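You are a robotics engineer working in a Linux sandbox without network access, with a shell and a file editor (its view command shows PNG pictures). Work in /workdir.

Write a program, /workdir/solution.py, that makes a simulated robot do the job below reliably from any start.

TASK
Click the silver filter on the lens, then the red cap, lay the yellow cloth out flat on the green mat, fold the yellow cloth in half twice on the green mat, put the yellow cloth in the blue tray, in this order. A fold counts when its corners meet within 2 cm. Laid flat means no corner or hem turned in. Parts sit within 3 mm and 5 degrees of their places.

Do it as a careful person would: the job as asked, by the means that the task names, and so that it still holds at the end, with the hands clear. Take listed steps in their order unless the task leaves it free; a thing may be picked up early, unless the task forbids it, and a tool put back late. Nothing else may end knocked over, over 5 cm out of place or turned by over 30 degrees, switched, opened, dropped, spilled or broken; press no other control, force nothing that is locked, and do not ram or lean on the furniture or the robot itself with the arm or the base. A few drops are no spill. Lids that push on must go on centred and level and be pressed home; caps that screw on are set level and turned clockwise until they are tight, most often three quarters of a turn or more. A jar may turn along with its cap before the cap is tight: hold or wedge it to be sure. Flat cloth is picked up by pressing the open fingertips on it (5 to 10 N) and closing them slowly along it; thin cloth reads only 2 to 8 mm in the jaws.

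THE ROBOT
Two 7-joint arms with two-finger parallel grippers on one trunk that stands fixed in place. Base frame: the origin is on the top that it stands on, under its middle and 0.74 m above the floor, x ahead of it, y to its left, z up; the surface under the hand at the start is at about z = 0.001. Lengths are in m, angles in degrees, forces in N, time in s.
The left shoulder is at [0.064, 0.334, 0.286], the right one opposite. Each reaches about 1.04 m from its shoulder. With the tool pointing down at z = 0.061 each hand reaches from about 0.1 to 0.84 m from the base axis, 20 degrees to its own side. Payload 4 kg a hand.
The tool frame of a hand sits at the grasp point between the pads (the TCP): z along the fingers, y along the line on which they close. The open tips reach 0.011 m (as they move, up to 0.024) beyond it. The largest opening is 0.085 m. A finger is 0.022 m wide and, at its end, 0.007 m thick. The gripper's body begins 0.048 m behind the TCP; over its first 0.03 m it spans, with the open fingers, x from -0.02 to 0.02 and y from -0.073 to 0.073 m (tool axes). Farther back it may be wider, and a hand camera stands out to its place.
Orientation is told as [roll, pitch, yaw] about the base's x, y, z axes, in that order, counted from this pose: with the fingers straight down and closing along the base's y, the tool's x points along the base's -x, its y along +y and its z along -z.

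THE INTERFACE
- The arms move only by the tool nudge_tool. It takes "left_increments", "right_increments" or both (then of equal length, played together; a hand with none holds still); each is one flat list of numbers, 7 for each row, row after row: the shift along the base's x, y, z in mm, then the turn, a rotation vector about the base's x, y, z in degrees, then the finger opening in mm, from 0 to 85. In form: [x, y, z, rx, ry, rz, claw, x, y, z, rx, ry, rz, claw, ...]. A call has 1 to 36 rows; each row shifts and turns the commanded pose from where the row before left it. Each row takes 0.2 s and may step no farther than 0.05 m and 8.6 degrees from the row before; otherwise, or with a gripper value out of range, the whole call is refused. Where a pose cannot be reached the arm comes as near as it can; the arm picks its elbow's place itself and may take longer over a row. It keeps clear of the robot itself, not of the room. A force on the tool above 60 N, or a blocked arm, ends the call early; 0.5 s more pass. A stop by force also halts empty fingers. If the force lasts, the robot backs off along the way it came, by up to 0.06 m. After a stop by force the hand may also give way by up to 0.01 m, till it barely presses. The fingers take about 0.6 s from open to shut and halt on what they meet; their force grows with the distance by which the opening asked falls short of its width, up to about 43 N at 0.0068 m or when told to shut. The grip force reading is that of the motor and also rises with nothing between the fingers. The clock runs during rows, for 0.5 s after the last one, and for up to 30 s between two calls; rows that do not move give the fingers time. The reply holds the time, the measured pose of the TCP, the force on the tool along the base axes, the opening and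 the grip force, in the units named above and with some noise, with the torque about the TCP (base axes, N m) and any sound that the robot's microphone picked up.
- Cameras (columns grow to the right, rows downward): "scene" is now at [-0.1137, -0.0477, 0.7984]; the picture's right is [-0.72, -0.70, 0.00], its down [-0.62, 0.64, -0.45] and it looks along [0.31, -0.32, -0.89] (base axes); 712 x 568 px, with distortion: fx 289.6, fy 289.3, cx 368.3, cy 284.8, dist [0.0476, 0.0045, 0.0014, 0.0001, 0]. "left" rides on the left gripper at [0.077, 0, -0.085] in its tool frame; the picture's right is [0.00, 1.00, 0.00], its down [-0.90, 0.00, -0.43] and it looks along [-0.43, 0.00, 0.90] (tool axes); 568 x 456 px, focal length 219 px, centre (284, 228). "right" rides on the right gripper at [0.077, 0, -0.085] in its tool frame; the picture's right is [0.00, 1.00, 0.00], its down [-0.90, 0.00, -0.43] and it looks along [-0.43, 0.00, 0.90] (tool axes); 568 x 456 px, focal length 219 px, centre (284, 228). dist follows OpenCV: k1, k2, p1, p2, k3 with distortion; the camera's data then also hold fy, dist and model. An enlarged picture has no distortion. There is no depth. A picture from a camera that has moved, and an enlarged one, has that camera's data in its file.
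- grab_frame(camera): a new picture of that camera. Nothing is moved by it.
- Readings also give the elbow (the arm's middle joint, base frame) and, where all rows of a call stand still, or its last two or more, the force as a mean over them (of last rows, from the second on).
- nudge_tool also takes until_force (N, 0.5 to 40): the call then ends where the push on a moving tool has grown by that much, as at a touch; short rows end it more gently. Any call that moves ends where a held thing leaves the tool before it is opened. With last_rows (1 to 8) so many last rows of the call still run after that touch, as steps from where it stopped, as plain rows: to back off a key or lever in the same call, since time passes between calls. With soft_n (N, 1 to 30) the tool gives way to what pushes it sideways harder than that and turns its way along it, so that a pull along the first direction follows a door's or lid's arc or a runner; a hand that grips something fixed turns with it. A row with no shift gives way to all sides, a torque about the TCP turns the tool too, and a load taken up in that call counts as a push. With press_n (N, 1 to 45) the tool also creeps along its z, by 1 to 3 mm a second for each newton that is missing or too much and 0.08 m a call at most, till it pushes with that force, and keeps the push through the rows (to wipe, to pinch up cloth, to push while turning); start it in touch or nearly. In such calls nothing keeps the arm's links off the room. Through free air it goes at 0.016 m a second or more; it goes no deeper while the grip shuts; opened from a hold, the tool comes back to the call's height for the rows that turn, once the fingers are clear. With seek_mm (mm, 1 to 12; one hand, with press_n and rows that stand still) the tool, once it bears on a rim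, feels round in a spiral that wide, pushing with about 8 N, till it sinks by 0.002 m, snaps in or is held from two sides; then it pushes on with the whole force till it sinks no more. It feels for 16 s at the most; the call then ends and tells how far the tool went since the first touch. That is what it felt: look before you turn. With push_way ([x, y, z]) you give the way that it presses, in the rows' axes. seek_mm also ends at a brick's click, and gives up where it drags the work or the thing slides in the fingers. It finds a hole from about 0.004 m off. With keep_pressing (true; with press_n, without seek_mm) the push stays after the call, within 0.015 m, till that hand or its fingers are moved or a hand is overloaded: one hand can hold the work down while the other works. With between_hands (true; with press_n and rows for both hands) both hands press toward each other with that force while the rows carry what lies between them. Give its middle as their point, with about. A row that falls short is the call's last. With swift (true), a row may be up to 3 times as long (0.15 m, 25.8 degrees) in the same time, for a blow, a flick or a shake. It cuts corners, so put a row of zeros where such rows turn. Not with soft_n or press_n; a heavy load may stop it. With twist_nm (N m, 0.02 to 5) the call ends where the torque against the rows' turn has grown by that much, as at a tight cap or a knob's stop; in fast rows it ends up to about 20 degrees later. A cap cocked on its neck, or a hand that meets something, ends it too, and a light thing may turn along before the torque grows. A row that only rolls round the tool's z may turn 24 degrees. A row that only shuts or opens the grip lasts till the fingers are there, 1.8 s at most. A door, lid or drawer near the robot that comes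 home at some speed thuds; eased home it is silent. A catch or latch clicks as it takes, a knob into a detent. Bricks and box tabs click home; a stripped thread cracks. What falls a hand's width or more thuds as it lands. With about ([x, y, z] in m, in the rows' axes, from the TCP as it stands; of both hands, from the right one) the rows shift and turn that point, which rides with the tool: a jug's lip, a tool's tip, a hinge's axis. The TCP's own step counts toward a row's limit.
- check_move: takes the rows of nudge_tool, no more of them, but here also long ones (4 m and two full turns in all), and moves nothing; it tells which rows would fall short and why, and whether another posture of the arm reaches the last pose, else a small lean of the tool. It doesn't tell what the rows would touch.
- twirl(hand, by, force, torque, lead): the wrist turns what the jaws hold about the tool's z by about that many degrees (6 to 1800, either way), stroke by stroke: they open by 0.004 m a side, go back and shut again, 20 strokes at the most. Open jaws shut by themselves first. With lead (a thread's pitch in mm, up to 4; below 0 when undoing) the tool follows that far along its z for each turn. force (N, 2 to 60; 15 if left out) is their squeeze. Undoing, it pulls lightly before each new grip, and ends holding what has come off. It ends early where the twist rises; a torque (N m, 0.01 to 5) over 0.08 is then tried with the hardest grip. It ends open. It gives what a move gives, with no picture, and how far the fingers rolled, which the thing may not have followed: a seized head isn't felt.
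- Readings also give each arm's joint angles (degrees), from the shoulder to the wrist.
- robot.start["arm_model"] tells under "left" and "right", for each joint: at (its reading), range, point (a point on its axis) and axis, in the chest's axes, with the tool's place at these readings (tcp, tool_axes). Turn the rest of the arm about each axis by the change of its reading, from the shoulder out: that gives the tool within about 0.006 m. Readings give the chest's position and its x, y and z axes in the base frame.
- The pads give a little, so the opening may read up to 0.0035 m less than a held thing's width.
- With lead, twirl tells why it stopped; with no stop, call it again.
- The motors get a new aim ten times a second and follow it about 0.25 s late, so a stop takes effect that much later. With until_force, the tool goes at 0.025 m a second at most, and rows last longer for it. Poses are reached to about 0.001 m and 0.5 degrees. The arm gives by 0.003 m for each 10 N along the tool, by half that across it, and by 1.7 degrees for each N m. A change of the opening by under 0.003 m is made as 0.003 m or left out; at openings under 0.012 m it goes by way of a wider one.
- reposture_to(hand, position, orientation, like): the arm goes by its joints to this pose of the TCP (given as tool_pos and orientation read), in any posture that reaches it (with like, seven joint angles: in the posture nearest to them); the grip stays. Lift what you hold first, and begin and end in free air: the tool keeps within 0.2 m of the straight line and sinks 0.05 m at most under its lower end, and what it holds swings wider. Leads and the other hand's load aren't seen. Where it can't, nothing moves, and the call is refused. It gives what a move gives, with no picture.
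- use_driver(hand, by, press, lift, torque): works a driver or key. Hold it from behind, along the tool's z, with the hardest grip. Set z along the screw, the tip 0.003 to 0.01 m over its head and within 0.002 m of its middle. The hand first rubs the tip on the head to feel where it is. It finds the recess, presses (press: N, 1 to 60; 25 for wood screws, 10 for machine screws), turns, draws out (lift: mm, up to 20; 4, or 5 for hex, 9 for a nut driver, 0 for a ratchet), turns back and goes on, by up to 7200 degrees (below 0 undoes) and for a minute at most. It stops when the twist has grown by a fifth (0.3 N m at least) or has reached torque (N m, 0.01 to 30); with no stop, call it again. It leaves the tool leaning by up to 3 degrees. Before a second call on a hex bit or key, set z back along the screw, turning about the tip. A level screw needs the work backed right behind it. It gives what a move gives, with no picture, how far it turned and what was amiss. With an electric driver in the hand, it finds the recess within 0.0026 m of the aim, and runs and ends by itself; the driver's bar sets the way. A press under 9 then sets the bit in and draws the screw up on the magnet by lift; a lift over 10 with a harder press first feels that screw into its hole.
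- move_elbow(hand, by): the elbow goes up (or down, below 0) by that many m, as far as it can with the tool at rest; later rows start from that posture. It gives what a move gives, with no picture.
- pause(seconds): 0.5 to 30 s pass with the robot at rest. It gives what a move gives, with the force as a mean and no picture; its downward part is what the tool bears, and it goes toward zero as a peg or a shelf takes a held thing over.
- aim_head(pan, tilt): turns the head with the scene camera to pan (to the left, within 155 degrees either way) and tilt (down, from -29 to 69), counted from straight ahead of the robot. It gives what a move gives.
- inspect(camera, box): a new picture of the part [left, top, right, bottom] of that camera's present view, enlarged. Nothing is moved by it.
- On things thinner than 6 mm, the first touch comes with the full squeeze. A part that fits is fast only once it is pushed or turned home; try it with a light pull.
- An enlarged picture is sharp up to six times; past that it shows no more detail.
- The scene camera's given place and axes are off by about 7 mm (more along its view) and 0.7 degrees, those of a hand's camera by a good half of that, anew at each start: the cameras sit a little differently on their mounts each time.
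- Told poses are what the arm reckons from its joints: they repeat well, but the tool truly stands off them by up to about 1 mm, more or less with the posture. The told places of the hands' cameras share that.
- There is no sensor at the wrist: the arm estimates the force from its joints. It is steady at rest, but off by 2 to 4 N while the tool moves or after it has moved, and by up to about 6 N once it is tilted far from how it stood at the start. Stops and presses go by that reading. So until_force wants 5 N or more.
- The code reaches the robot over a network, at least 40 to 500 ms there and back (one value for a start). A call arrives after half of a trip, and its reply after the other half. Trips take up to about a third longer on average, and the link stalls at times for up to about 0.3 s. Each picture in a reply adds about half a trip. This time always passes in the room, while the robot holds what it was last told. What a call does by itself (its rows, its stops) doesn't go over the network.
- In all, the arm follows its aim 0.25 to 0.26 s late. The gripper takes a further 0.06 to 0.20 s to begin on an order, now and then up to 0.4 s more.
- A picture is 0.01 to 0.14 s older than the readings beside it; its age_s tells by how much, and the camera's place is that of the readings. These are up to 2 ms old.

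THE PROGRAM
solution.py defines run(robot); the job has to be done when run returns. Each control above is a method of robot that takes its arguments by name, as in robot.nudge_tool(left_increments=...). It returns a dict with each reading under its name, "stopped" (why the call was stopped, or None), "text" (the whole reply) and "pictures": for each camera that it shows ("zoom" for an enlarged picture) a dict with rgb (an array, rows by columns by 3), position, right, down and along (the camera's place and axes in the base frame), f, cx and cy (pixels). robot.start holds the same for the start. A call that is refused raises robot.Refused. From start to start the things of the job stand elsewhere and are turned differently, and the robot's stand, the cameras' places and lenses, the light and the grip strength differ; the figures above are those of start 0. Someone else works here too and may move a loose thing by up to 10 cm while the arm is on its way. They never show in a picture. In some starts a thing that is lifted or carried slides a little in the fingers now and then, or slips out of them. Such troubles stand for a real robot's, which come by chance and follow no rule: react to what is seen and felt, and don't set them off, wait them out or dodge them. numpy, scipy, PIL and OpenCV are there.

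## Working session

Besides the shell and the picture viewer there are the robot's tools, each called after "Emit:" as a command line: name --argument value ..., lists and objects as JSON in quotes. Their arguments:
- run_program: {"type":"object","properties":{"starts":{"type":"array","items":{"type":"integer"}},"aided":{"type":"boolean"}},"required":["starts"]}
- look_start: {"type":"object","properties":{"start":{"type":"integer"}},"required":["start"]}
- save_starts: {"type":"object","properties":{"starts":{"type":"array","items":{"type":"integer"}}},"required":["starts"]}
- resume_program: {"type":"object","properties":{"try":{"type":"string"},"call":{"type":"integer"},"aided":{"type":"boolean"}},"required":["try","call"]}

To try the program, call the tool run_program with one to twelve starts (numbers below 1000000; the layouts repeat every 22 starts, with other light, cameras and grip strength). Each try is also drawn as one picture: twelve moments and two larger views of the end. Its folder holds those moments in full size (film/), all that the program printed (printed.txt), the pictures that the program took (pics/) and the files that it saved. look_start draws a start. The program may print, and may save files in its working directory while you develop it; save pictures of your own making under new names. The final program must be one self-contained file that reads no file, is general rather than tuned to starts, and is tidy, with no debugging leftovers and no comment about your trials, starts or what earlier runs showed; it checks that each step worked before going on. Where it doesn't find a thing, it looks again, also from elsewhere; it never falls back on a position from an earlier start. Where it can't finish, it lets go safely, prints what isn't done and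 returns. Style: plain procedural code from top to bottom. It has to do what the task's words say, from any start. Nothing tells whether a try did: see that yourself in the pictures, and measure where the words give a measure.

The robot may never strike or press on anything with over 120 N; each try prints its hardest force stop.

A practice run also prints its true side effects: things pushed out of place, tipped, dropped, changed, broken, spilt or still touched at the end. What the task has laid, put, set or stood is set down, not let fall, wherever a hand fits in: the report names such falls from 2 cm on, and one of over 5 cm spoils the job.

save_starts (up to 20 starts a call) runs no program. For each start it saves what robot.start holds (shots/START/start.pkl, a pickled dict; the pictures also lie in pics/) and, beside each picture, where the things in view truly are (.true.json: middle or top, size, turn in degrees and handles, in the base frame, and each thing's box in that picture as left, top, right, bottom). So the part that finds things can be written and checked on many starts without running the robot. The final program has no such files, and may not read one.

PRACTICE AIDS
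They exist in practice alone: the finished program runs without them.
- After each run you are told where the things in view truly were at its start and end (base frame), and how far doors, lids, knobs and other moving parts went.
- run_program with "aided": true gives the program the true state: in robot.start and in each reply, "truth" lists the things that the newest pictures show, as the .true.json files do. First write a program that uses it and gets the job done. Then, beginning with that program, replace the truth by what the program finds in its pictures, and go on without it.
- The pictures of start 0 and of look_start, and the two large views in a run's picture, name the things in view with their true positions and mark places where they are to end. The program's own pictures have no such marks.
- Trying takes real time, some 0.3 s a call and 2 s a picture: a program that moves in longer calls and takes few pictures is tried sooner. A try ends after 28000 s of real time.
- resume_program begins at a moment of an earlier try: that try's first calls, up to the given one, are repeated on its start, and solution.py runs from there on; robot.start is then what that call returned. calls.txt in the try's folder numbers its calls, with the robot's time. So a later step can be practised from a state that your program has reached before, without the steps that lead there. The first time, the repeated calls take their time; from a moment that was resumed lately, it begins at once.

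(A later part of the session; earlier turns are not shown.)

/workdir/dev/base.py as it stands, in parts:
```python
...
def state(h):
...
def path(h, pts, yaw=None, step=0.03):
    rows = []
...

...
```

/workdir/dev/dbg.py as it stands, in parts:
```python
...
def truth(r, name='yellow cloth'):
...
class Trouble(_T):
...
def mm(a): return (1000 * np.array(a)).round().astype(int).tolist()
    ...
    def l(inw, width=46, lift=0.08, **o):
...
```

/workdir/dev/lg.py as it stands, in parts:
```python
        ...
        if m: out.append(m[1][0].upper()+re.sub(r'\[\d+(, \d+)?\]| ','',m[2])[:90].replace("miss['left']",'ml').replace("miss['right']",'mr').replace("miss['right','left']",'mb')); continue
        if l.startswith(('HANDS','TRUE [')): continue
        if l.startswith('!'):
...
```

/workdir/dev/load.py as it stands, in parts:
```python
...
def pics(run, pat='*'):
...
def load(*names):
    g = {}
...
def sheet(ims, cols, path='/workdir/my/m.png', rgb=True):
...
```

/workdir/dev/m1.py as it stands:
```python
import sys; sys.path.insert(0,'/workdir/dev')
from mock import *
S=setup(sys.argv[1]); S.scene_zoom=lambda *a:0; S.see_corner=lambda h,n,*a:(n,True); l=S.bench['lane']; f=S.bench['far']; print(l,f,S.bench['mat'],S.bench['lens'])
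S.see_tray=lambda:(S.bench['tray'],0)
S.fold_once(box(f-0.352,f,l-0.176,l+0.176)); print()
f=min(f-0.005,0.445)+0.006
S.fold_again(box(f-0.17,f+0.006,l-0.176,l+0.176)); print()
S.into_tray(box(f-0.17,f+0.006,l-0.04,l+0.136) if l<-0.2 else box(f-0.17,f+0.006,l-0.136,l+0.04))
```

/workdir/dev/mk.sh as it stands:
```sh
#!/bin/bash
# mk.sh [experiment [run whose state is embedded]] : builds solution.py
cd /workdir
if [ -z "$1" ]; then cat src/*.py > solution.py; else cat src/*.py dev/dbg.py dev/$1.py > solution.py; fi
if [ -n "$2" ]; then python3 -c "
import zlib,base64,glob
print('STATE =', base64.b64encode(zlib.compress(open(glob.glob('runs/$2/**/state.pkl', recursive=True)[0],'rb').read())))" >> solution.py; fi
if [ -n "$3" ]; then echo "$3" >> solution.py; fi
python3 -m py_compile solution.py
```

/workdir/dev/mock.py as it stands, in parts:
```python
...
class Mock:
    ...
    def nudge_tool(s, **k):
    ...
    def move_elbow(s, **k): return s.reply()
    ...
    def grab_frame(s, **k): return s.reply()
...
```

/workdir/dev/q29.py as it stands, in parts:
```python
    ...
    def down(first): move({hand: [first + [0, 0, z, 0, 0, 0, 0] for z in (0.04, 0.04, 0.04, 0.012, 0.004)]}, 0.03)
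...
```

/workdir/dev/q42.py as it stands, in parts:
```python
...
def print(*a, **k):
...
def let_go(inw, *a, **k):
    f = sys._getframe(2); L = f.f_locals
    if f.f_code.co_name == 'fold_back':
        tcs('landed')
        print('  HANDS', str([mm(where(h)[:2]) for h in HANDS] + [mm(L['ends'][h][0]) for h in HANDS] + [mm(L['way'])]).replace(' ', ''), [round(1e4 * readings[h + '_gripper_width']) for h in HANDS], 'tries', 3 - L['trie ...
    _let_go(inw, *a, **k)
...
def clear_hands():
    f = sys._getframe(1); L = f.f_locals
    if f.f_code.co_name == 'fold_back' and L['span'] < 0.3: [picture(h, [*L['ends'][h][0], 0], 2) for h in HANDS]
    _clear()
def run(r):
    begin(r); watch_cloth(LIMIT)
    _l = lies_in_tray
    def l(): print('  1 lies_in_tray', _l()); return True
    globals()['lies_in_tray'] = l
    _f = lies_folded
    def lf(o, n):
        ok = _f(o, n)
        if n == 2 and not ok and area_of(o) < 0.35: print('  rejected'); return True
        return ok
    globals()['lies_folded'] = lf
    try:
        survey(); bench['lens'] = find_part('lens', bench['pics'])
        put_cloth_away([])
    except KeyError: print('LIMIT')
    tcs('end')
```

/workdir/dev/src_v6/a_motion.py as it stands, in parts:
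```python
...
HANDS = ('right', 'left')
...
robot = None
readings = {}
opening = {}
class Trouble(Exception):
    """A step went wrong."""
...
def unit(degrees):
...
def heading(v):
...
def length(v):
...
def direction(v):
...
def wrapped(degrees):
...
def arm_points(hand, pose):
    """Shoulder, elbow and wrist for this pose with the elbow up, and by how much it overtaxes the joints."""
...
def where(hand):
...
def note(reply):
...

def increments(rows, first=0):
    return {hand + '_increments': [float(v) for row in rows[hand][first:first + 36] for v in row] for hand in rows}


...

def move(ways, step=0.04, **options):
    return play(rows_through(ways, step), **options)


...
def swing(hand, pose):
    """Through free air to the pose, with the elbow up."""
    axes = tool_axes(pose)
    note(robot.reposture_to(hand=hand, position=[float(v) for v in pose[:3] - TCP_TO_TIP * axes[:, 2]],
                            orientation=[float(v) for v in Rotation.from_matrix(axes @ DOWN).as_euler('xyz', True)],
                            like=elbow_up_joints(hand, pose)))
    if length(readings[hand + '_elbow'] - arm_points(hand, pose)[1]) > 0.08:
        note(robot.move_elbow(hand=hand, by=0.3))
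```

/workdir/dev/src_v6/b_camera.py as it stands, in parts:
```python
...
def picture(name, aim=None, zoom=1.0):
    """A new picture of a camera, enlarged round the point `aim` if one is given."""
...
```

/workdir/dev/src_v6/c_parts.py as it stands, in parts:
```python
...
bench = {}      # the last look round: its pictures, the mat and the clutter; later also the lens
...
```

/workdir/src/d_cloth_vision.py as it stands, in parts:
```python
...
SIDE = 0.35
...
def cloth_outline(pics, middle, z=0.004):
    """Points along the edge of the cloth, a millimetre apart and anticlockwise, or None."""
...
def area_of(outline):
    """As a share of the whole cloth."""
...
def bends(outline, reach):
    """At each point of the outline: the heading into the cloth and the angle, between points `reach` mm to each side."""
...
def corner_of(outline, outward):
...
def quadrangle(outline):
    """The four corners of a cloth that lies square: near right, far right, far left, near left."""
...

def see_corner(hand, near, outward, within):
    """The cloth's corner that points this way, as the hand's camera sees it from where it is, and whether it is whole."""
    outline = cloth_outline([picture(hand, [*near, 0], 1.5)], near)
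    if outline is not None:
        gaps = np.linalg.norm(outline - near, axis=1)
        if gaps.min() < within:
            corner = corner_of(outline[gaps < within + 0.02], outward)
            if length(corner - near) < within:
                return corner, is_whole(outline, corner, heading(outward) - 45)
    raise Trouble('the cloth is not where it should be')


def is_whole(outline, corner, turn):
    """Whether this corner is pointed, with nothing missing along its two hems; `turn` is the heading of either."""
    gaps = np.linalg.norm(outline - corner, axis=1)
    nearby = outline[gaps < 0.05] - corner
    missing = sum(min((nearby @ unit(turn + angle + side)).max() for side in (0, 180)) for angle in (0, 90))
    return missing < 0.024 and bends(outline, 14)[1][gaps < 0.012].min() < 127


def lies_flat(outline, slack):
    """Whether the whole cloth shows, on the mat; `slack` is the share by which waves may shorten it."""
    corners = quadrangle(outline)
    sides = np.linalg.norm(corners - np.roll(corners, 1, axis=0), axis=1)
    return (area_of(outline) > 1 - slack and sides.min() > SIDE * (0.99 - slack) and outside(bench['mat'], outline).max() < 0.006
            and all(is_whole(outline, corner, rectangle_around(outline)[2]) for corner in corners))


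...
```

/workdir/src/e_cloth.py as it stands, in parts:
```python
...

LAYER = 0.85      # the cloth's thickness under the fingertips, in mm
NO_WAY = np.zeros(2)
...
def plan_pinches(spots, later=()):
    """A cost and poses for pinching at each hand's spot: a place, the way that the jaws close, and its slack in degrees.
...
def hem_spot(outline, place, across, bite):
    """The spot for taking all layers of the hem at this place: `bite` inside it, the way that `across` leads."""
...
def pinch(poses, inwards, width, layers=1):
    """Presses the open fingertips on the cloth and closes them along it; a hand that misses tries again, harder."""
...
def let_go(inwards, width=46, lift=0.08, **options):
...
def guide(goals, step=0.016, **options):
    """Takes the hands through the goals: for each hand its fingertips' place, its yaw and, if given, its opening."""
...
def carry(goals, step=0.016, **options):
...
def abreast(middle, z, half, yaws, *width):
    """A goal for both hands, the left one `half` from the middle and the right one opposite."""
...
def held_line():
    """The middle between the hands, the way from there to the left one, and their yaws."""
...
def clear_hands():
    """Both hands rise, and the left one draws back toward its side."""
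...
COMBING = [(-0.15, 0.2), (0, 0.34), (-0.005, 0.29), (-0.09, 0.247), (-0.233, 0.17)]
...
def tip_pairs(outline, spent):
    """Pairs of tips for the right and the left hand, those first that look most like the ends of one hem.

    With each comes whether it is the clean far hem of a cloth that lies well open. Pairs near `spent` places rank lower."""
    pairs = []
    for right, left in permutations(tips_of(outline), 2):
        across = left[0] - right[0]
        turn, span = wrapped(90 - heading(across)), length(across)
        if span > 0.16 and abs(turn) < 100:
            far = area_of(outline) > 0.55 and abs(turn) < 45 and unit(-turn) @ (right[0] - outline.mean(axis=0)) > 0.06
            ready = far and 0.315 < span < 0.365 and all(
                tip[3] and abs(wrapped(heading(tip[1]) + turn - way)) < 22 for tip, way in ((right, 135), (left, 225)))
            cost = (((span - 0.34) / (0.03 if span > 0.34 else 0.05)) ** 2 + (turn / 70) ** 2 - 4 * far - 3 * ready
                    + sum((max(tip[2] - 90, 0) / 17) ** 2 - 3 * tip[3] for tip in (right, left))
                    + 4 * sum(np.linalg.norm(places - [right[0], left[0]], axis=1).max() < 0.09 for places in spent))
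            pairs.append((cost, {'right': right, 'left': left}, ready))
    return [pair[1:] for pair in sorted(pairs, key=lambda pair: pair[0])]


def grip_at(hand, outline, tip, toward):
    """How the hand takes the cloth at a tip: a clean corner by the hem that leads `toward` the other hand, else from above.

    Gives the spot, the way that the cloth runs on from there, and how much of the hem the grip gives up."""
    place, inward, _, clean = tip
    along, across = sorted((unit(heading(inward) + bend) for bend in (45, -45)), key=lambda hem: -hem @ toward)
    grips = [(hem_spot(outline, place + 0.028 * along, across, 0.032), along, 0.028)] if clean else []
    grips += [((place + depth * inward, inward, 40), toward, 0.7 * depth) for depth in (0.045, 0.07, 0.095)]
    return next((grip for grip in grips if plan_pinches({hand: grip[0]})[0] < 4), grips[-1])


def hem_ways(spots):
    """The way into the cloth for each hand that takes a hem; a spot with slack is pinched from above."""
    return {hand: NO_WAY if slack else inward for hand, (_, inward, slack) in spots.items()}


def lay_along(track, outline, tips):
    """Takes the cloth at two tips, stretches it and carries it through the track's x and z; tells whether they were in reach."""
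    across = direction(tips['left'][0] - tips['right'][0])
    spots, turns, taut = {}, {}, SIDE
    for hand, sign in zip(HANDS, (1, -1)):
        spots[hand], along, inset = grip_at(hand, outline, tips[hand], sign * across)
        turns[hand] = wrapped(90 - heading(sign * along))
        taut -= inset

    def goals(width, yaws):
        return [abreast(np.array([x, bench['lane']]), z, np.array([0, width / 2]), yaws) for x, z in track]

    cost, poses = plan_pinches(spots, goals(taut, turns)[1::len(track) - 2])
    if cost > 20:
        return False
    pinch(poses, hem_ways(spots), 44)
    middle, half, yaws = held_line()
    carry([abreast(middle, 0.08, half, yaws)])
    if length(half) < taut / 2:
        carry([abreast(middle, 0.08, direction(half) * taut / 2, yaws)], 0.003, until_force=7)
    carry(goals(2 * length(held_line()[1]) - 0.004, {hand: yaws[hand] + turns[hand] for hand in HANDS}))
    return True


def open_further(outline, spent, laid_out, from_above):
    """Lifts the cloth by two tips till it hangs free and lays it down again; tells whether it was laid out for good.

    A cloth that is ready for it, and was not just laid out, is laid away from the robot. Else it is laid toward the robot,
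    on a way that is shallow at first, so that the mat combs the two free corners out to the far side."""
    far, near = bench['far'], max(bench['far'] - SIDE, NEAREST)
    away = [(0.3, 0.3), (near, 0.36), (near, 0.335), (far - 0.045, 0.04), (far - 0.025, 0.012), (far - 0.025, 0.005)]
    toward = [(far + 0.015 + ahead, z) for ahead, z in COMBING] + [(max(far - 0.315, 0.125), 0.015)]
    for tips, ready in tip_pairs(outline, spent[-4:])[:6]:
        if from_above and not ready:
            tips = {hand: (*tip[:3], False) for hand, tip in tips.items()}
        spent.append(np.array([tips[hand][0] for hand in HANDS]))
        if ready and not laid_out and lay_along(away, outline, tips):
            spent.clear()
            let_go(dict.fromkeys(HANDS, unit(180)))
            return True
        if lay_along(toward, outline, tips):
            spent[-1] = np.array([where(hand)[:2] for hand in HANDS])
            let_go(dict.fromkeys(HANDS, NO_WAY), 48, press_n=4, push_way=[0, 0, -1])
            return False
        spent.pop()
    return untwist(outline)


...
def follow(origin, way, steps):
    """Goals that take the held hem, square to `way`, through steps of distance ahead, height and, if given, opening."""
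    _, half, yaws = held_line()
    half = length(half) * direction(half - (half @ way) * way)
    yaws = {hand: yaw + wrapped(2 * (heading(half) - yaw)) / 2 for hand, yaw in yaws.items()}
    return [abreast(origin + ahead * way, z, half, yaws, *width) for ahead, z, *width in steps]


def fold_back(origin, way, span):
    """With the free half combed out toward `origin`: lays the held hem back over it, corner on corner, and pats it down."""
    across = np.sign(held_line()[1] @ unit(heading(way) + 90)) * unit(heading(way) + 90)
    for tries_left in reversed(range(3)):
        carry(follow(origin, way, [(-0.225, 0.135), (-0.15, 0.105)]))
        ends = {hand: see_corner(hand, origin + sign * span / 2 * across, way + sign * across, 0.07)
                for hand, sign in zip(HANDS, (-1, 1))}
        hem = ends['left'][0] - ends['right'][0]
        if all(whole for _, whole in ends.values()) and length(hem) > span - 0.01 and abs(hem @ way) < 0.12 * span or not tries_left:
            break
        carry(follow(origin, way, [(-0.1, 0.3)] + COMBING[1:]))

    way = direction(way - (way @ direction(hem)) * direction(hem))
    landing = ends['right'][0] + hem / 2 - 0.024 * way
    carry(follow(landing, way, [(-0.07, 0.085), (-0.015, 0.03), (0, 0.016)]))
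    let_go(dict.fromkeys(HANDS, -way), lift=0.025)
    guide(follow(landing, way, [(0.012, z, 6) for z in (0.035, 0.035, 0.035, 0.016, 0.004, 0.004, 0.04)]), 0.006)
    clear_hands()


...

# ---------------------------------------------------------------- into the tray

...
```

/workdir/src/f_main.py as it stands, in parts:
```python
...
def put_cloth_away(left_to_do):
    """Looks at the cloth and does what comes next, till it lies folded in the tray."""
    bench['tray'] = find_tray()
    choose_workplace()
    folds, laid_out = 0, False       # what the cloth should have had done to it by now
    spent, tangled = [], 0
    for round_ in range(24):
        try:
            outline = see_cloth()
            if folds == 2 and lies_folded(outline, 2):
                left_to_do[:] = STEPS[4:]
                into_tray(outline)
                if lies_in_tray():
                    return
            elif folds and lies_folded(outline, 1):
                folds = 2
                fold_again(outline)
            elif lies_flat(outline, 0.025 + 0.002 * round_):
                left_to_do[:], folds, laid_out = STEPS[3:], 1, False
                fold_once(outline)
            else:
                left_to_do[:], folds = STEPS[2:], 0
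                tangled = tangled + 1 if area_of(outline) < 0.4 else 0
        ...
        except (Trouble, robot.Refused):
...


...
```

View /workdir/my/m.png

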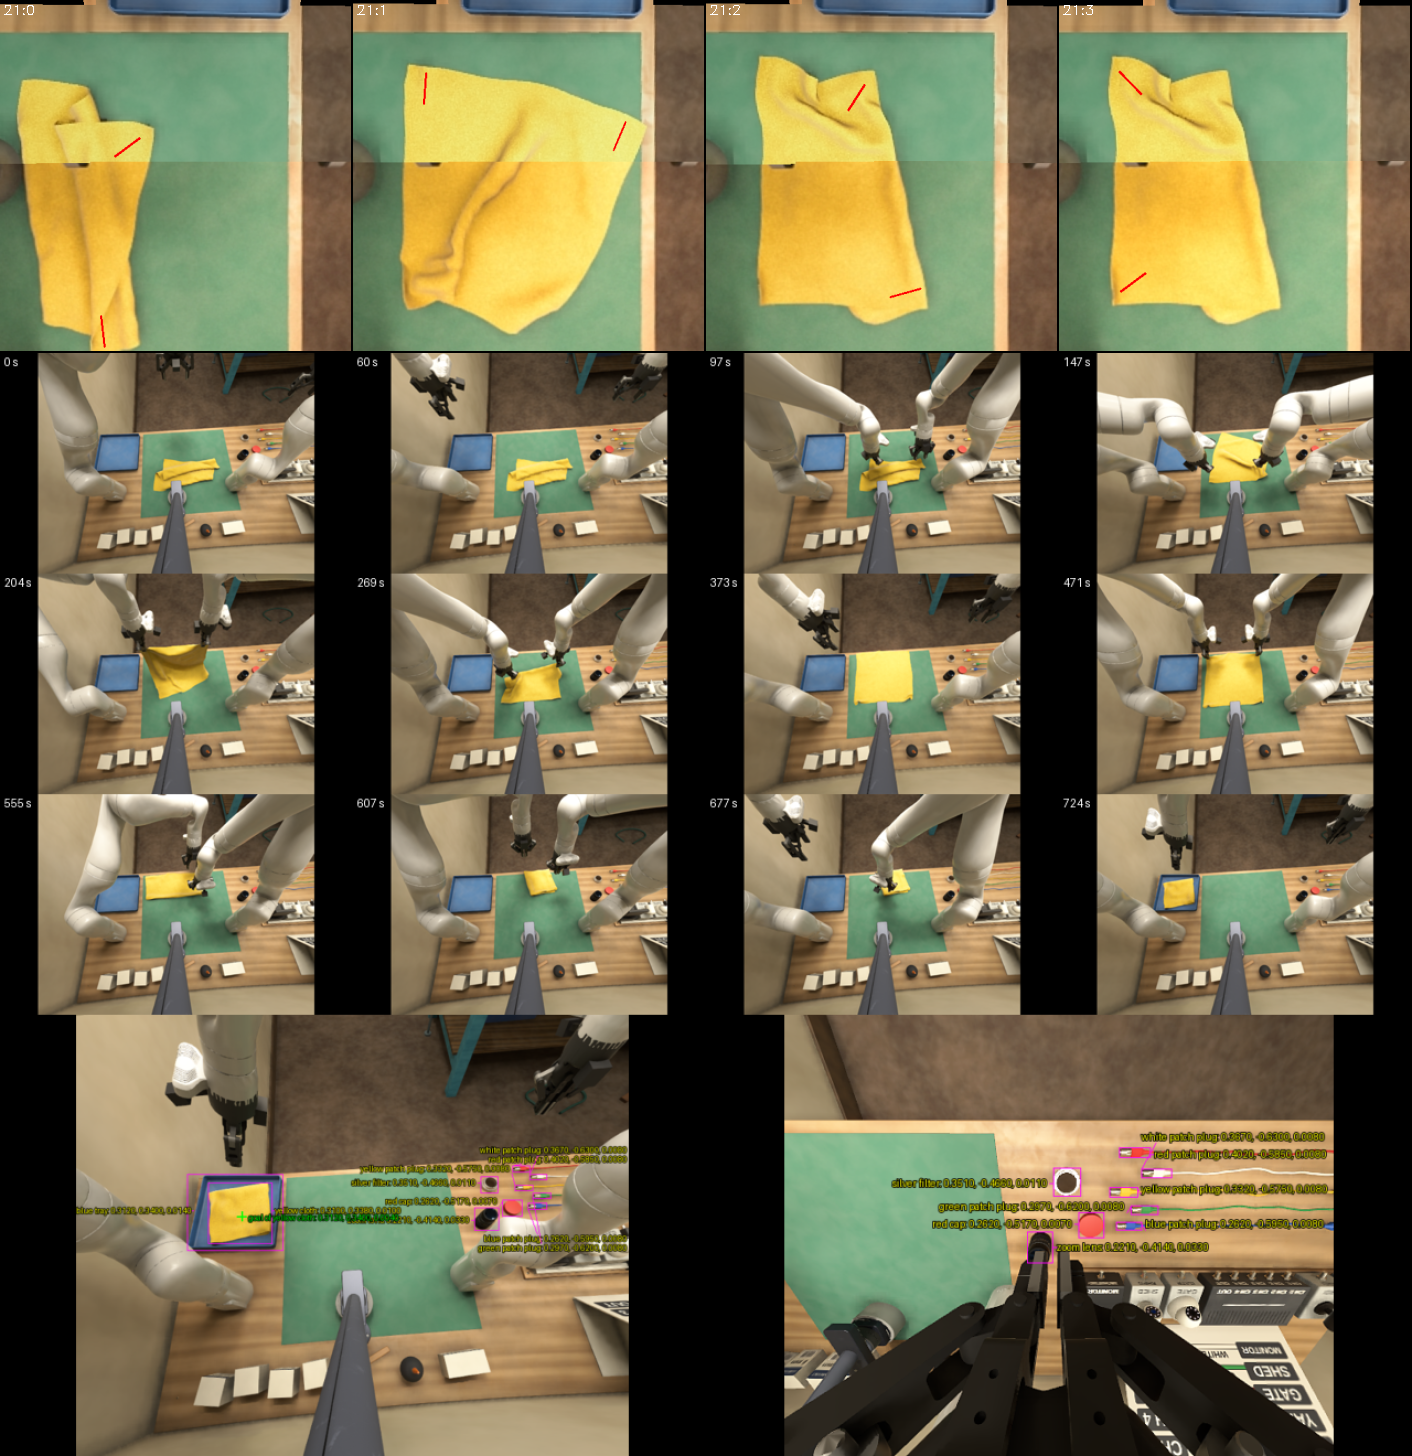

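```bash
cd /workdir; python3 - <<'EOF'
p='src/a_motion.py'; s=open(p).read()
s=s.replace('''    if length(readings[hand + '_elbow'] - arm_points(hand, pose)[1]) > 0.08:
        note(robot.move_elbow(hand=hand, by=0.3))
''','''    keep_elbow_up(hand)
''')
a=s.index('def increments('); b=s.index('def move(')
s=s[:a]+'''def keep_elbow_up(hand):
    if length(readings[hand + '_elbow'] - arm_points(hand, where(hand))[1]) > 0.08:
        note(robot.move_elbow(hand=hand, by=0.3))


def play(rows, **options):
    """Runs the rows; tells whether they all ran. In free moves the elbows, which tend to drift, are set right on the way."""
    count = len(next(iter(rows.values())))
    for part in np.array_split(np.arange(count), np.ceil(count / (36 if options else 14))):
        reply = note(robot.nudge_tool(**{hand + '_increments': np.array(rows[hand], float)[part].ravel().tolist() for hand in rows},
                                      **options))
        opening.update({hand: rows[hand][part[-1]][6] for hand in rows})
        if reply['stopped'] or 'out of reach' in reply['text']:
            return False
        for hand in rows if count > 8 and not options else ():
            keep_elbow_up(hand)
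    return True


'''+s[b:]
open(p,'w').write(s)

p='src/e_cloth.py'; s=open(p).read()
a=s.index('def grip_at('); b=s.index('def hem_ways(')
s=s[:a]+'''def grip_at(hand, outline, tip, toward):
    """How the hand takes the cloth at a tip: a clean corner by the hem that leads `toward` the other hand, else from above.

    Gives the spot, and how much of the hem the grip gives up."""
    place, inward, _, clean = tip
    along, across = sorted((unit(heading(inward) + bend) for bend in (45, -45)), key=lambda hem: -hem @ toward)
    grips = [(hem_spot(outline, place + 0.028 * along, across, 0.032), 0.028)] if clean else []
    grips += [((place + 0.036 * inward, inward, 0), 0.02)] if VARIANT == 'T' else []
    grips += [((place + depth * inward, inward, 40), 0.7 * depth + 0.002) for depth in (0.038, 0.07, 0.095)]
    return next((grip for grip in grips if plan_pinches({hand: grip[0]})[0] < 4), grips[-1])


'''+s[b:]
a=s.index('def lay_along('); b=s.index('def open_further(')
s=s[:a]+'''def squared(yaw, line):
    """The nearest yaw at which the jaws close across a line of this heading."""
    return yaw + wrapped(2 * (line - yaw)) / 2


def lay_along(track, outline, tips):
    """Takes the cloth at two tips, stretches it and carries it through the track's x and z; tells whether they were in reach."""
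    across = direction(tips['left'][0] - tips['right'][0])
    spots, turns, taut = {}, {}, SIDE
    for hand, sign in zip(HANDS, (1, -1)):
        spots[hand], inset = grip_at(hand, outline, tips[hand], sign * across)
        turns[hand] = wrapped(90 - squared(heading(across), heading(spots[hand][1]) + 90))
        taut -= inset

    def goals(width, yaws):
        return [abreast(np.array([x, bench['lane']]), z, np.array([0, width / 2]), yaws) for x, z in track]

    cost, poses = plan_pinches(spots, goals(taut, turns)[1::len(track) - 2])
    if cost > 20:
        return False
    pinch(poses, hem_ways(spots), 44)
    middle, half, yaws = held_line()
    carry([abreast(middle, 0.08, half, yaws)])
    if length(half) < taut / 2:
        carry([abreast(middle, 0.08, direction(half) * taut / 2, yaws)], 0.003, until_force=7)
    carry(goals(2 * length(held_line()[1]) - 0.004, {hand: squared(yaws[hand] + turns[hand], 90) for hand in HANDS}))
    return True


'''+s[b:]
s=s.replace('''def squared(yaw, line):
    """The nearest yaw at which the jaws close across a line of this heading."""
    return yaw + wrapped(2 * (line - yaw)) / 2
''','''def squared(angle, line):
    """The angle, turned by the least amount that lays it along a line of this heading."""
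    return angle + wrapped(2 * (line - angle)) / 2
''')
s=s.replace("yaws = {hand: yaw + wrapped(2 * (heading(half) - yaw)) / 2 for hand, yaw in yaws.items()}","yaws = {hand: squared(yaw, heading(half)) for hand, yaw in yaws.items()}")
s=s.replace("+ 4 * sum(np.linalg.norm(places - [right[0], left[0]], axis=1).max() < 0.09 for places in spent))","+ 4 * max(sum(np.linalg.norm(places - [right[0], left[0]], axis=1).max() < 0.09 for places in spent) - 1, 0))")
s=s.replace("tip_pairs(outline, spent[-4:])","tip_pairs(outline, spent[-7:])")
s=s.replace("spent[-1] = np.array([where(hand)[:2] for hand in HANDS])","spent[-1:] = [np.array([where(hand)[:2] for hand in HANDS])] * 2")
a=s.index('def fold_back('); b=s.index('# ---------------------------------------------------------------- into the tray')
s=s[:a]+'''def fold_back(origin, way, span, overhang, again):
    """With the free half laid out toward `origin`: lays the held hem back over it, corner on corner, and pats it down.

    `overhang` is how far the held hem will reach beyond the fingers; `again` is the way to lay the free half anew."""
    across = unit(squared(heading(held_line()[1]), heading(way) + 90))
    for tries_left in reversed(range(4)):
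        carry(follow(origin, way, [(-0.225, 0.135), (-0.15, 0.105)]))
        (right, right_flaw), (left, left_flaw) = (see_corner(hand, origin + sign * span / 2 * across, way + sign * across)
                                                  for hand, sign in zip(HANDS, (-1, 1)))
        hem = left - right
        flaw = max(right_flaw, left_flaw, span - length(hem), abs(hem @ way) / 2)
        if flaw < 0.02 - 0.002 * tries_left or not tries_left:
            break
        carry(follow(origin, way, again))

    way = direction(way - (way @ direction(hem)) * direction(hem))
    landing = right + hem / 2 - overhang * way
    carry(follow(landing, way, [(-0.07, 0.085), (-0.015, 0.03), (0, 0.016)]))
    let_go(dict.fromkeys(HANDS, -way), lift=0.025)
    guide(follow(landing, way, [(0.012, z, 6) for z in (0.035, 0.035, 0.035, 0.016, 0.004, 0.004, 0.04)]), 0.006)
    clear_hands()


def fold_once(outline):
    """Lifts the cloth by its far hem, lays the free half down with its hem at the far side, and the held half back over it."""
    origin = np.array([min(bench['far'] - 0.005, 0.445), bench['lane']])
    right, left = quadrangle(outline)[1:3]
    tips = {hand: (corner, unit(heading(left - right) + bend), 90, True) for hand, corner, bend in zip(HANDS, (right, left), (45, 135))}
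    if not lay_along([(origin[0] + ahead, z) for ahead, z in COMBING], outline, tips):
        raise Trouble("the cloth's corners are out of reach")
    fold_back(origin, unit(0), SIDE, 0.024, [(-0.1, 0.3)] + COMBING[1:])


def fold_again(outline):
    """Folds the strip by its end away from the tray. The other end is rolled over on the mat, so that its layers do not part."""
    side = np.sign(bench['lane'] - bench['tray'][1])
    near, far = quadrangle(outline)[[3, 2] if side > 0 else [0, 1]]
    origin, span, along = (near + far) / 2, length(far - near), direction(far - near)
    way = side * unit(heading(along) + 90)
    spots = {hand: hem_spot(outline, origin + sign * 0.06 * along, -way, 0.046) for hand, sign in zip(HANDS, (-1, 1))}
    cost, poses = plan_pinches(spots)
    if cost > 40:
        raise Trouble("the cloth's corners are out of reach")
    pinch(poses, hem_ways(spots), 54, 2)
    rolling = [(0.06, 0.293), (-0.015, 0.295), (-0.1, 0.278), (-0.25, 0.18)]
    carry(follow(origin, way, [(-0.08, 0.03), (-0.15, 0.2)] + rolling))
    fold_back(origin, way, span, 0.03, [(-0.13, 0.345), (-0.1, 0.3)] + rolling)


'''+s[b:]
s=s.replace("LAYER = 0.85 ","VARIANT = 'T'\nLAYER = 0.85 ")
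open(p,'w').write(s)

p='src/d_cloth_vision.py'; s=open(p).read()
a=s.index('def see_corner('); b=s.index('def is_whole(')
s=s[:a]+'''def see_corner(hand, near, outward):
    """The cloth's corner that points this way, as the hand's camera sees it from where it is, and by how much it is amiss.

    That is how far off the corner of a lower layer peeps out, or a whole side if the corner is turned in."""
    outline = cloth_outline([picture(hand, [*near, 0], 1.5)], near)
    nearby = np.zeros(0) if outline is None else np.linalg.norm(outline - near, axis=1) < 0.09
    if not nearby.any():
        raise Trouble('the cloth is not where it should be')
    corner = corner_of(outline[nearby], outward)
    gaps = np.linalg.norm(outline - corner, axis=1)
    pointed = (bends(outline, 6)[1] < 125) & (gaps < 0.05)
    return corner, gaps[pointed].max(initial=0) if is_whole(outline, corner, heading(outward) - 45) else SIDE


'''+s[b:]
s=s.replace("area_of(outline) > 1 - slack and sides.min() > SIDE * (0.99 - slack) and","area_of(outline) > 1 - slack and sides.min() > SIDE - 0.026 and")
open(p,'w').write(s)
p='src/f_main.py'; s=open(p).read()
s=s.replace("lies_flat(outline, 0.025 + 0.002 * round_)","lies_flat(outline, 0.035 + 0.002 * round_)")
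open(p,'w').write(s)
EOF
cat > dev/t23.py <<'EOF'
# offline check of see_corner on the look pictures of fold 2
import sys; sys.path.insert(0,'/workdir/dev')
from load import *
import pickle,re,ast
g=load()
for run in sorted(glob.glob('runs/%s_*'%sys.argv[1]),key=lambda r:int(r.split('start')[1])):
    b,m=pickle.load(open(run+'/state.pkl','rb')); g['mounts'].update(m); g['bench'].update(b)
    H=[ast.literal_eval(l.split()[1]) for l in open(run+'/log.txt') if 'HANDS' in l]
    if not H: continue
    Z=[p for n,p in pics(run) if 'zoom' in n and p['f']<400]
    out=[]
    for i,p in enumerate(Z):
        hand=g['HANDS'][i%2]
        h=min(H,key=lambda h:abs(np.linalg.norm(Z[i-i%2]['position']-Z[i-i%2+1]['position'])-(0.27 if abs(h[4][1])>700 else 0.3))+np.linalg.norm(np.array(h[2+i%2])/1000-0.15*np.array(h[4])/1000-p['position'][:2]))
        way=np.array(h[4])/1000; ac=g['direction'](np.array(h[3])-h[2])*(1 if i%2 else -1)
        g['picture']=lambda *a:dict(p,name=hand)
        try:
            c,f=g['see_corner'](hand,np.array(h[2+i%2])/1000,way+ac); O=g['cloth_outline']([dict(p,name=hand)],c)
            gaps=np.linalg.norm(O-c,axis=1); pt=(g['bends'](O,6)[1]<125)&(gaps<0.05)
            out.append('%s%d:%d%s'%(hand[0],1+(abs(way[1])>.7),1000*gaps[pt].max(initial=0),'!'*(f>0.3)))
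        except Exception as e: out.append(hand[0]+':'+str(e)[:10])
    print(run[14:],' '.join(out))
EOF
python3 dev/t23.py 116
```

```text
0 r:can't mult l:can't mult r1:0! l:can't mult r1:0! l:can't mult
1 r:can't mult l:can't mult r2:0! l:can't mult r:can't mult l:can't mult
2 r:can't mult l:can't mult r:can't mult l:can't mult
4 r:can't mult l:can't mult r:can't mult l:can't mult r:can't mult l:can't mult
6 r:can't mult l:can't mult r:can't mult l:can't mult r:can't mult l:can't mult r:can't mult l:can't mult
8 r:can't mult l:can't mult r2:0! l:can't mult r:can't mult l:can't mult
11 r:can't mult l:can't mult r2:0! l2:40! r:can't mult l2:45! r:can't mult l2:47!
12 r:can't mult l:can't mult r2:0! l:can't mult r:can't mult l:can't mult
15 r:can't mult l:can't mult r:can't mult l:can't mult
20 r:can't mult l:can't mult r:can't mult l:can't mult
21 r2:5! l:can't mult r:can't mult l2:0! r:can't mult l:can't mult
```

```bash
cd /workdir; sed -i "s/'!'\*(f>0.3)/'!'*bool(f>0.3)/" dev/t23.py; python3 dev/t23.py 116
```

```text
0 r1:0 l1:2 r1:0! l1:2 r1:0! l1:1
1 r1:3 l1:2 r2:0! l2:33 r2:1 l2:22
2 r1:0 l1:1 r2:0 l2:33
4 r1:0 l1:2 r2:0 l2:20 r2:1 l2:19
6 r1:2 l1:1 r2:1 l2:17 r2:1 l2:27 r2:1 l2:25
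8 r1:1 l1:2 r2:0! l2:1 r2:1 l2:1
11 r1:1 l1:3 r2:0! l2:40! r2:0 l2:45! r2:0 l2:47!
12 r1:1 l1:2 r2:0! l2:1 r2:2 l2:0
15 r1:1 l1:2 r2:0 l2:2
20 r1:2 l1:2 r2:1 l2:49
21 r2:5! l1:1 r2:1 l2:0! r2:0 l2:0
```

```bash
cd /workdir; python3 - <<'EOF'
import sys; sys.path.insert(0,'dev')
from load import *
ims=[]
for s in (1,8,12):
    Z=[p for n,p in pics('runs/116_start%d'%s) if 'zoom' in n]
    ims+=[cv2.resize(p['rgb'],None,fx=0.7,fy=0.7,interpolation=cv2.INTER_AREA) for p in Z[2:6]]
sheet(ims,4)
EOF
```

```text
(no output)
```

View /workdir/my/m.png

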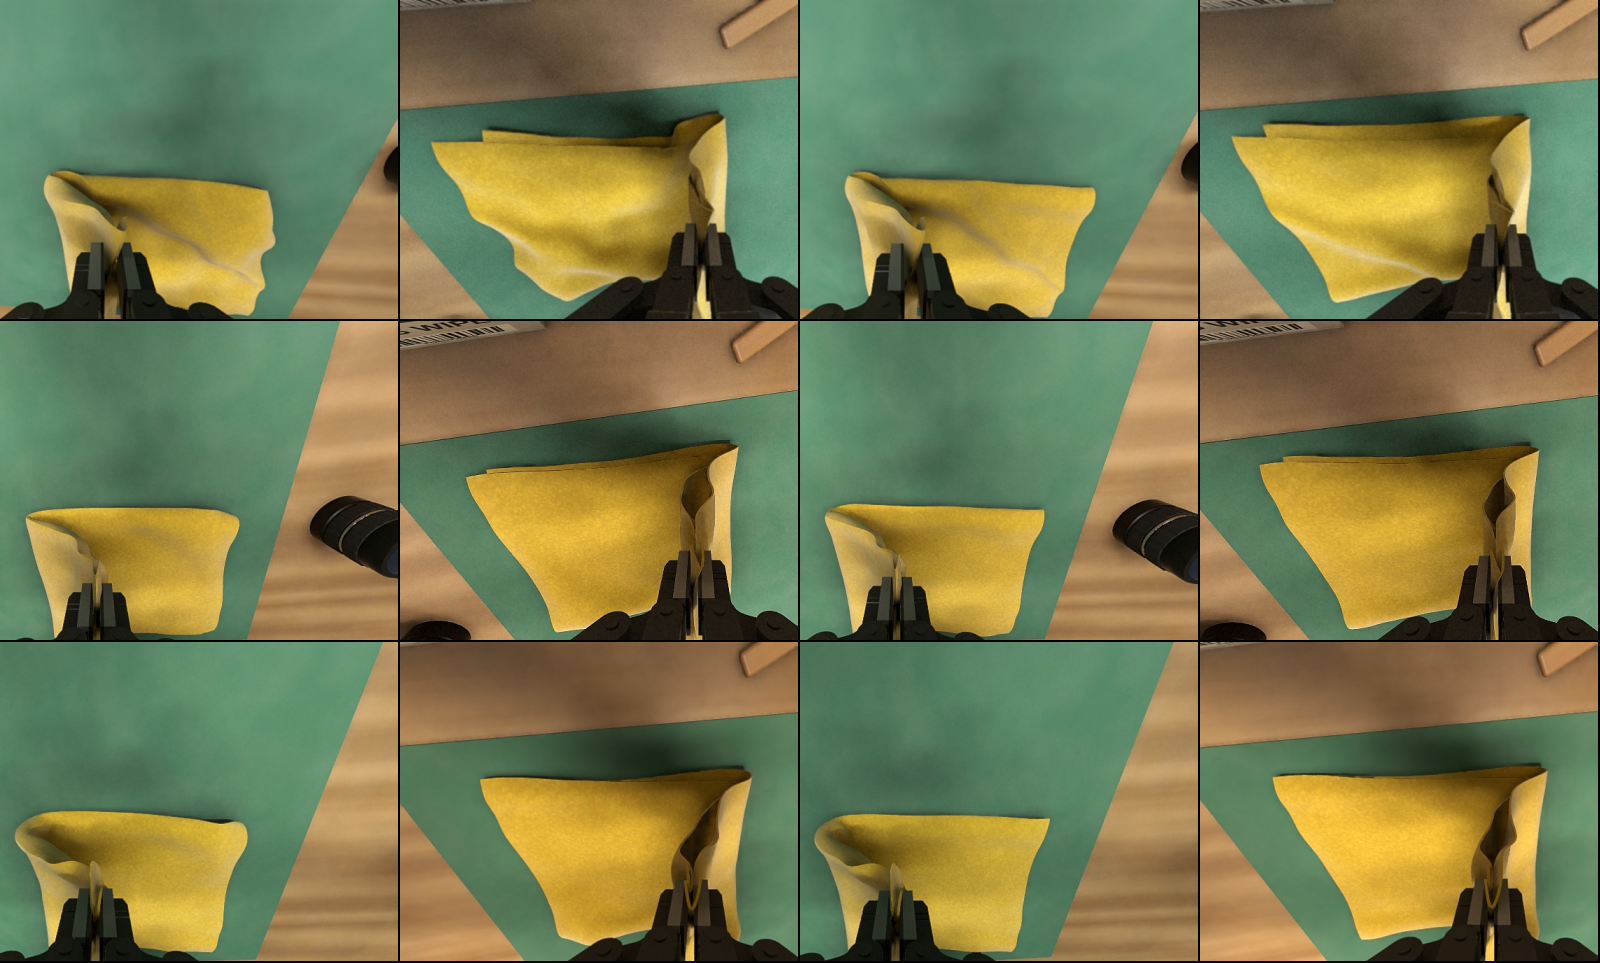

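```bash
cd /workdir; python3 - <<'EOF'
s=open('dev/q42.py').read()
s=s.replace("[mm(L['ends'][h][0]) for h in HANDS]","[mm(L[h]) for h in HANDS]").replace("3 - L['tries_left']","4 - L['tries_left']").replace("[*L['ends'][h][0], 0]","[*L[h], 0]")
s=s.replace("def run(r):","""_see_corner = see_corner
def see_corner(hand, near, outward):
    c, f = _see_corner(hand, near, outward)
    out = '%s%d' % (hand[0], min(1000 * f, 99))
    if hand == 'left' and length(np.subtract(*[where(h)[:2] for h in HANDS])) < 0.2:
        t = truth(robot.grab_frame(camera='scene'))
        if t:
            C = np.array(t['own_corners']); C = C[np.argsort(C[:, 2])[:2]]; out += '=%d' % (1000 * length(C[0] - C[1]))
    print('  FLAW', out)
    return c, f
_up = keep_elbow_up
def keep_elbow_up(hand):
    d = length(readings[hand + '_elbow'] - arm_points(hand, where(hand))[1])
    _up(hand)
    if d > 0.08 and sys._getframe(1).f_code.co_name == 'play': print('  ELBOW %s%d>%d' % (hand[0], 100 * d, 100 * length(readings[hand + '_elbow'] - arm_points(hand, where(hand))[1])))
def run(r):""")
s=s.replace("        put_cloth_away([])","""        TAB = {(356, -72): 'T', (224, -127): 'T', (150, -25): 'T', (247, -45): 'T', (316, -112): 'T', (221, -414): 'T'}
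        globals()['VARIANT'] = 'T' if min(length(1000 * bench['lens'] - k) for k in TAB) < 7 else 'F'; print(VARIANT)
        put_cloth_away([])""")
open('dev/q42.py','w').write(s)
s=open('dev/lg.py').read()
s=s.replace("        if l.startswith(('HANDS'","        if l.startswith('FLAW'): out.append(l.split()[1]); continue\n        if l.startswith('ELBOW'): out.append('e'+l.split()[1]); continue\n        if l.startswith(('HANDS'")
open('dev/lg.py','w').write(s)
EOF
dev/mk.sh; sed -i 's/S.see_corner=lambda h,n,\*a:(n,True)/S.see_corner=lambda h,n,*a:(n,0)/' dev/m1.py; python3 dev/m1.py 116_start11 | cut -c1-110 | sed -n '1,60p'; dev/mk.sh q42 "" "LIMIT=9"
```

```text
-0.39166666666666666 0.46886373044008395 [ 0.22937531 -0.43042001  0.09478276  0.51897683  0.53913895] [ 0.290
   mock [[437, -540, 72, 90, 0, 0, 48], [437, -244, 72, 90, 0, 0, 48]] strain 0.0
   mock [[459, -540, 3, 90, -1, 0, 44], [459, -244, 3, 90, -1, 0, 44]] strain 0.4
   mock [[437, -540, 5, 90, -3, 0, 0], [437, -244, 5, 90, -3, 0, 0]] strain 0.0
   mock [[437, -540, 80, 90, 0, 0, 0], [437, -244, 80, 90, 0, 0, 0]] strain 0.0
   mock [[304, -538, 209, 90, 0, 0, 0], [304, -246, 209, 90, 0, 0, 0]] strain 0.0
   mock [[426, -538, 322, 90, 0, 0, 0], [426, -246, 323, 90, 7, -11, 0]] strain 0.0
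   mock [[355, -538, 247, 90, 0, 0, 0], [355, -246, 247, 90, 1, -1, 0]] strain 0.0
   mock [[212, -538, 170, 90, 0, 0, 0], [212, -246, 170, 90, 0, 0, 0]] strain 0.0
   mock [[295, -538, 105, 90, 0, 0, 0], [295, -246, 105, 90, 0, 0, 0]] strain 0.0
   mock [[421, -538, 16, 90, 0, 0, 0], [421, -246, 16, 90, 0, 0, 0]] strain 0.0
   mock [[444, -538, 14, 90, 0, 0, 46], [444, -246, 14, 90, 0, 0, 46]] strain 0.0
   mock [[444, -538, 39, 90, 0, 0, 46], [444, -246, 39, 90, 0, 0, 46]] strain 0.0
   mock [[433, -538, 10, 90, 0, 0, 6], [433, -246, 10, 90, 0, 0, 6]] strain 0.0
   mock [[433, -538, 40, 90, 0, 0, 6], [433, -246, 40, 90, 0, 0, 6]] strain 0.0
   mock [[433, -538, 180, 90, 0, 0, 6], [433, -96, 180, 90, 0, 0, 6]] strain 0.0

   mock [[309, -262, 72, 360, 0, 0, 48], [429, -262, 72, 180, 0, 0, 48]] strain 2.7
   mock [[309, -235, 2, 360, 0, -2, 54], [429, -235, 2, 180, 0, -2, 54]] strain 3.9
   mock [[309, -262, 6, 360, 0, -5, 0], [429, -262, 6, 180, 0, -5, 0]] strain 3.1
   mock [[309, -360, 186, 354, 10, -8, 0], [429, -360, 186, 179, 1, -21, 0]] strain 0.1
   mock [[309, -195, 276, 360, 8, 1, 0], [429, -195, 276, 180, -5, -6, 0]] strain 0.1
   mock [[309, -302, 281, 357, 8, 1, 0], [429, -302, 281, 179, 1, -19, 0]] strain 0.1
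   mock [[309, -466, 180, 345, 10, -21, 0], [429, -466, 180, 179, 5, -36, 0]] strain 0.1
   mock [[309, -366, 105, 357, 7, -10, 0], [429, -366, 105, 180, -3, -20, 0]] strain 0.1
   mock [[309, -246, 16, 359, 4, -3, 0], [429, -246, 16, 180, -2, 0, 0]] strain 0.9
   mock [[309, -223, 14, 359, 4, -3, 46], [429, -223, 14, 180, -2, 0, 46]] strain 2.8
   mock [[309, -223, 39, 354, 4, 6, 46], [429, -223, 39, 179, -5, 1, 46]] strain 0.6
   mock [[309, -234, 10, 357, 1, 10, 6], [429, -234, 10, 178, 1, -13, 6]] strain 0.4
   mock [[309, -234, 40, 358, 2, 8, 6], [429, -234, 40, 179, -4, -10, 6]] strain 0.2
   mock [[309, -234, 180, 358, 0, 0, 6], [429, -84, 180, 179, 0, 0, 6]] strain 0.0

   mock [[298, -415, 72, 225, 0, 0, 48], [330, 280, 330, 90, 0, 0, 6]] strain 0.0
   mock [[298, -415, -8, 225, 0, 0, 85], [330, 280, 330, 90, 0, 0, 6]] strain 0.0
   mock [[298, -415, 5, 225, 0, 0, 0], [330, 280, 330, 90, 0, 0, 6]] strain 0.0
   mock [[294, -610, 55, 254, 0, 0, 0], [330, 280, 330, 90, 0, 0, 6]] strain 0.0
   mock [[205, -786, 55, 243, 0, 0, 0], [330, 280, 330, 90, 0, 0, 6]] strain 0.0
   mock [[93, -898, 12, 232, 0, 0, 0], [330, 280, 330, 90, 0, 0, 6]] strain 0.0
   mock [[93, -898, 47, 232, 0, 0, 6], [330, 280, 330, 90, 0, 0, 6]] strain 0.0
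   mock [[93, -898, 64, 232, 0, 0, 6], [330, 280, 330, 90, 0, 0, 6]] strain 0.0
```

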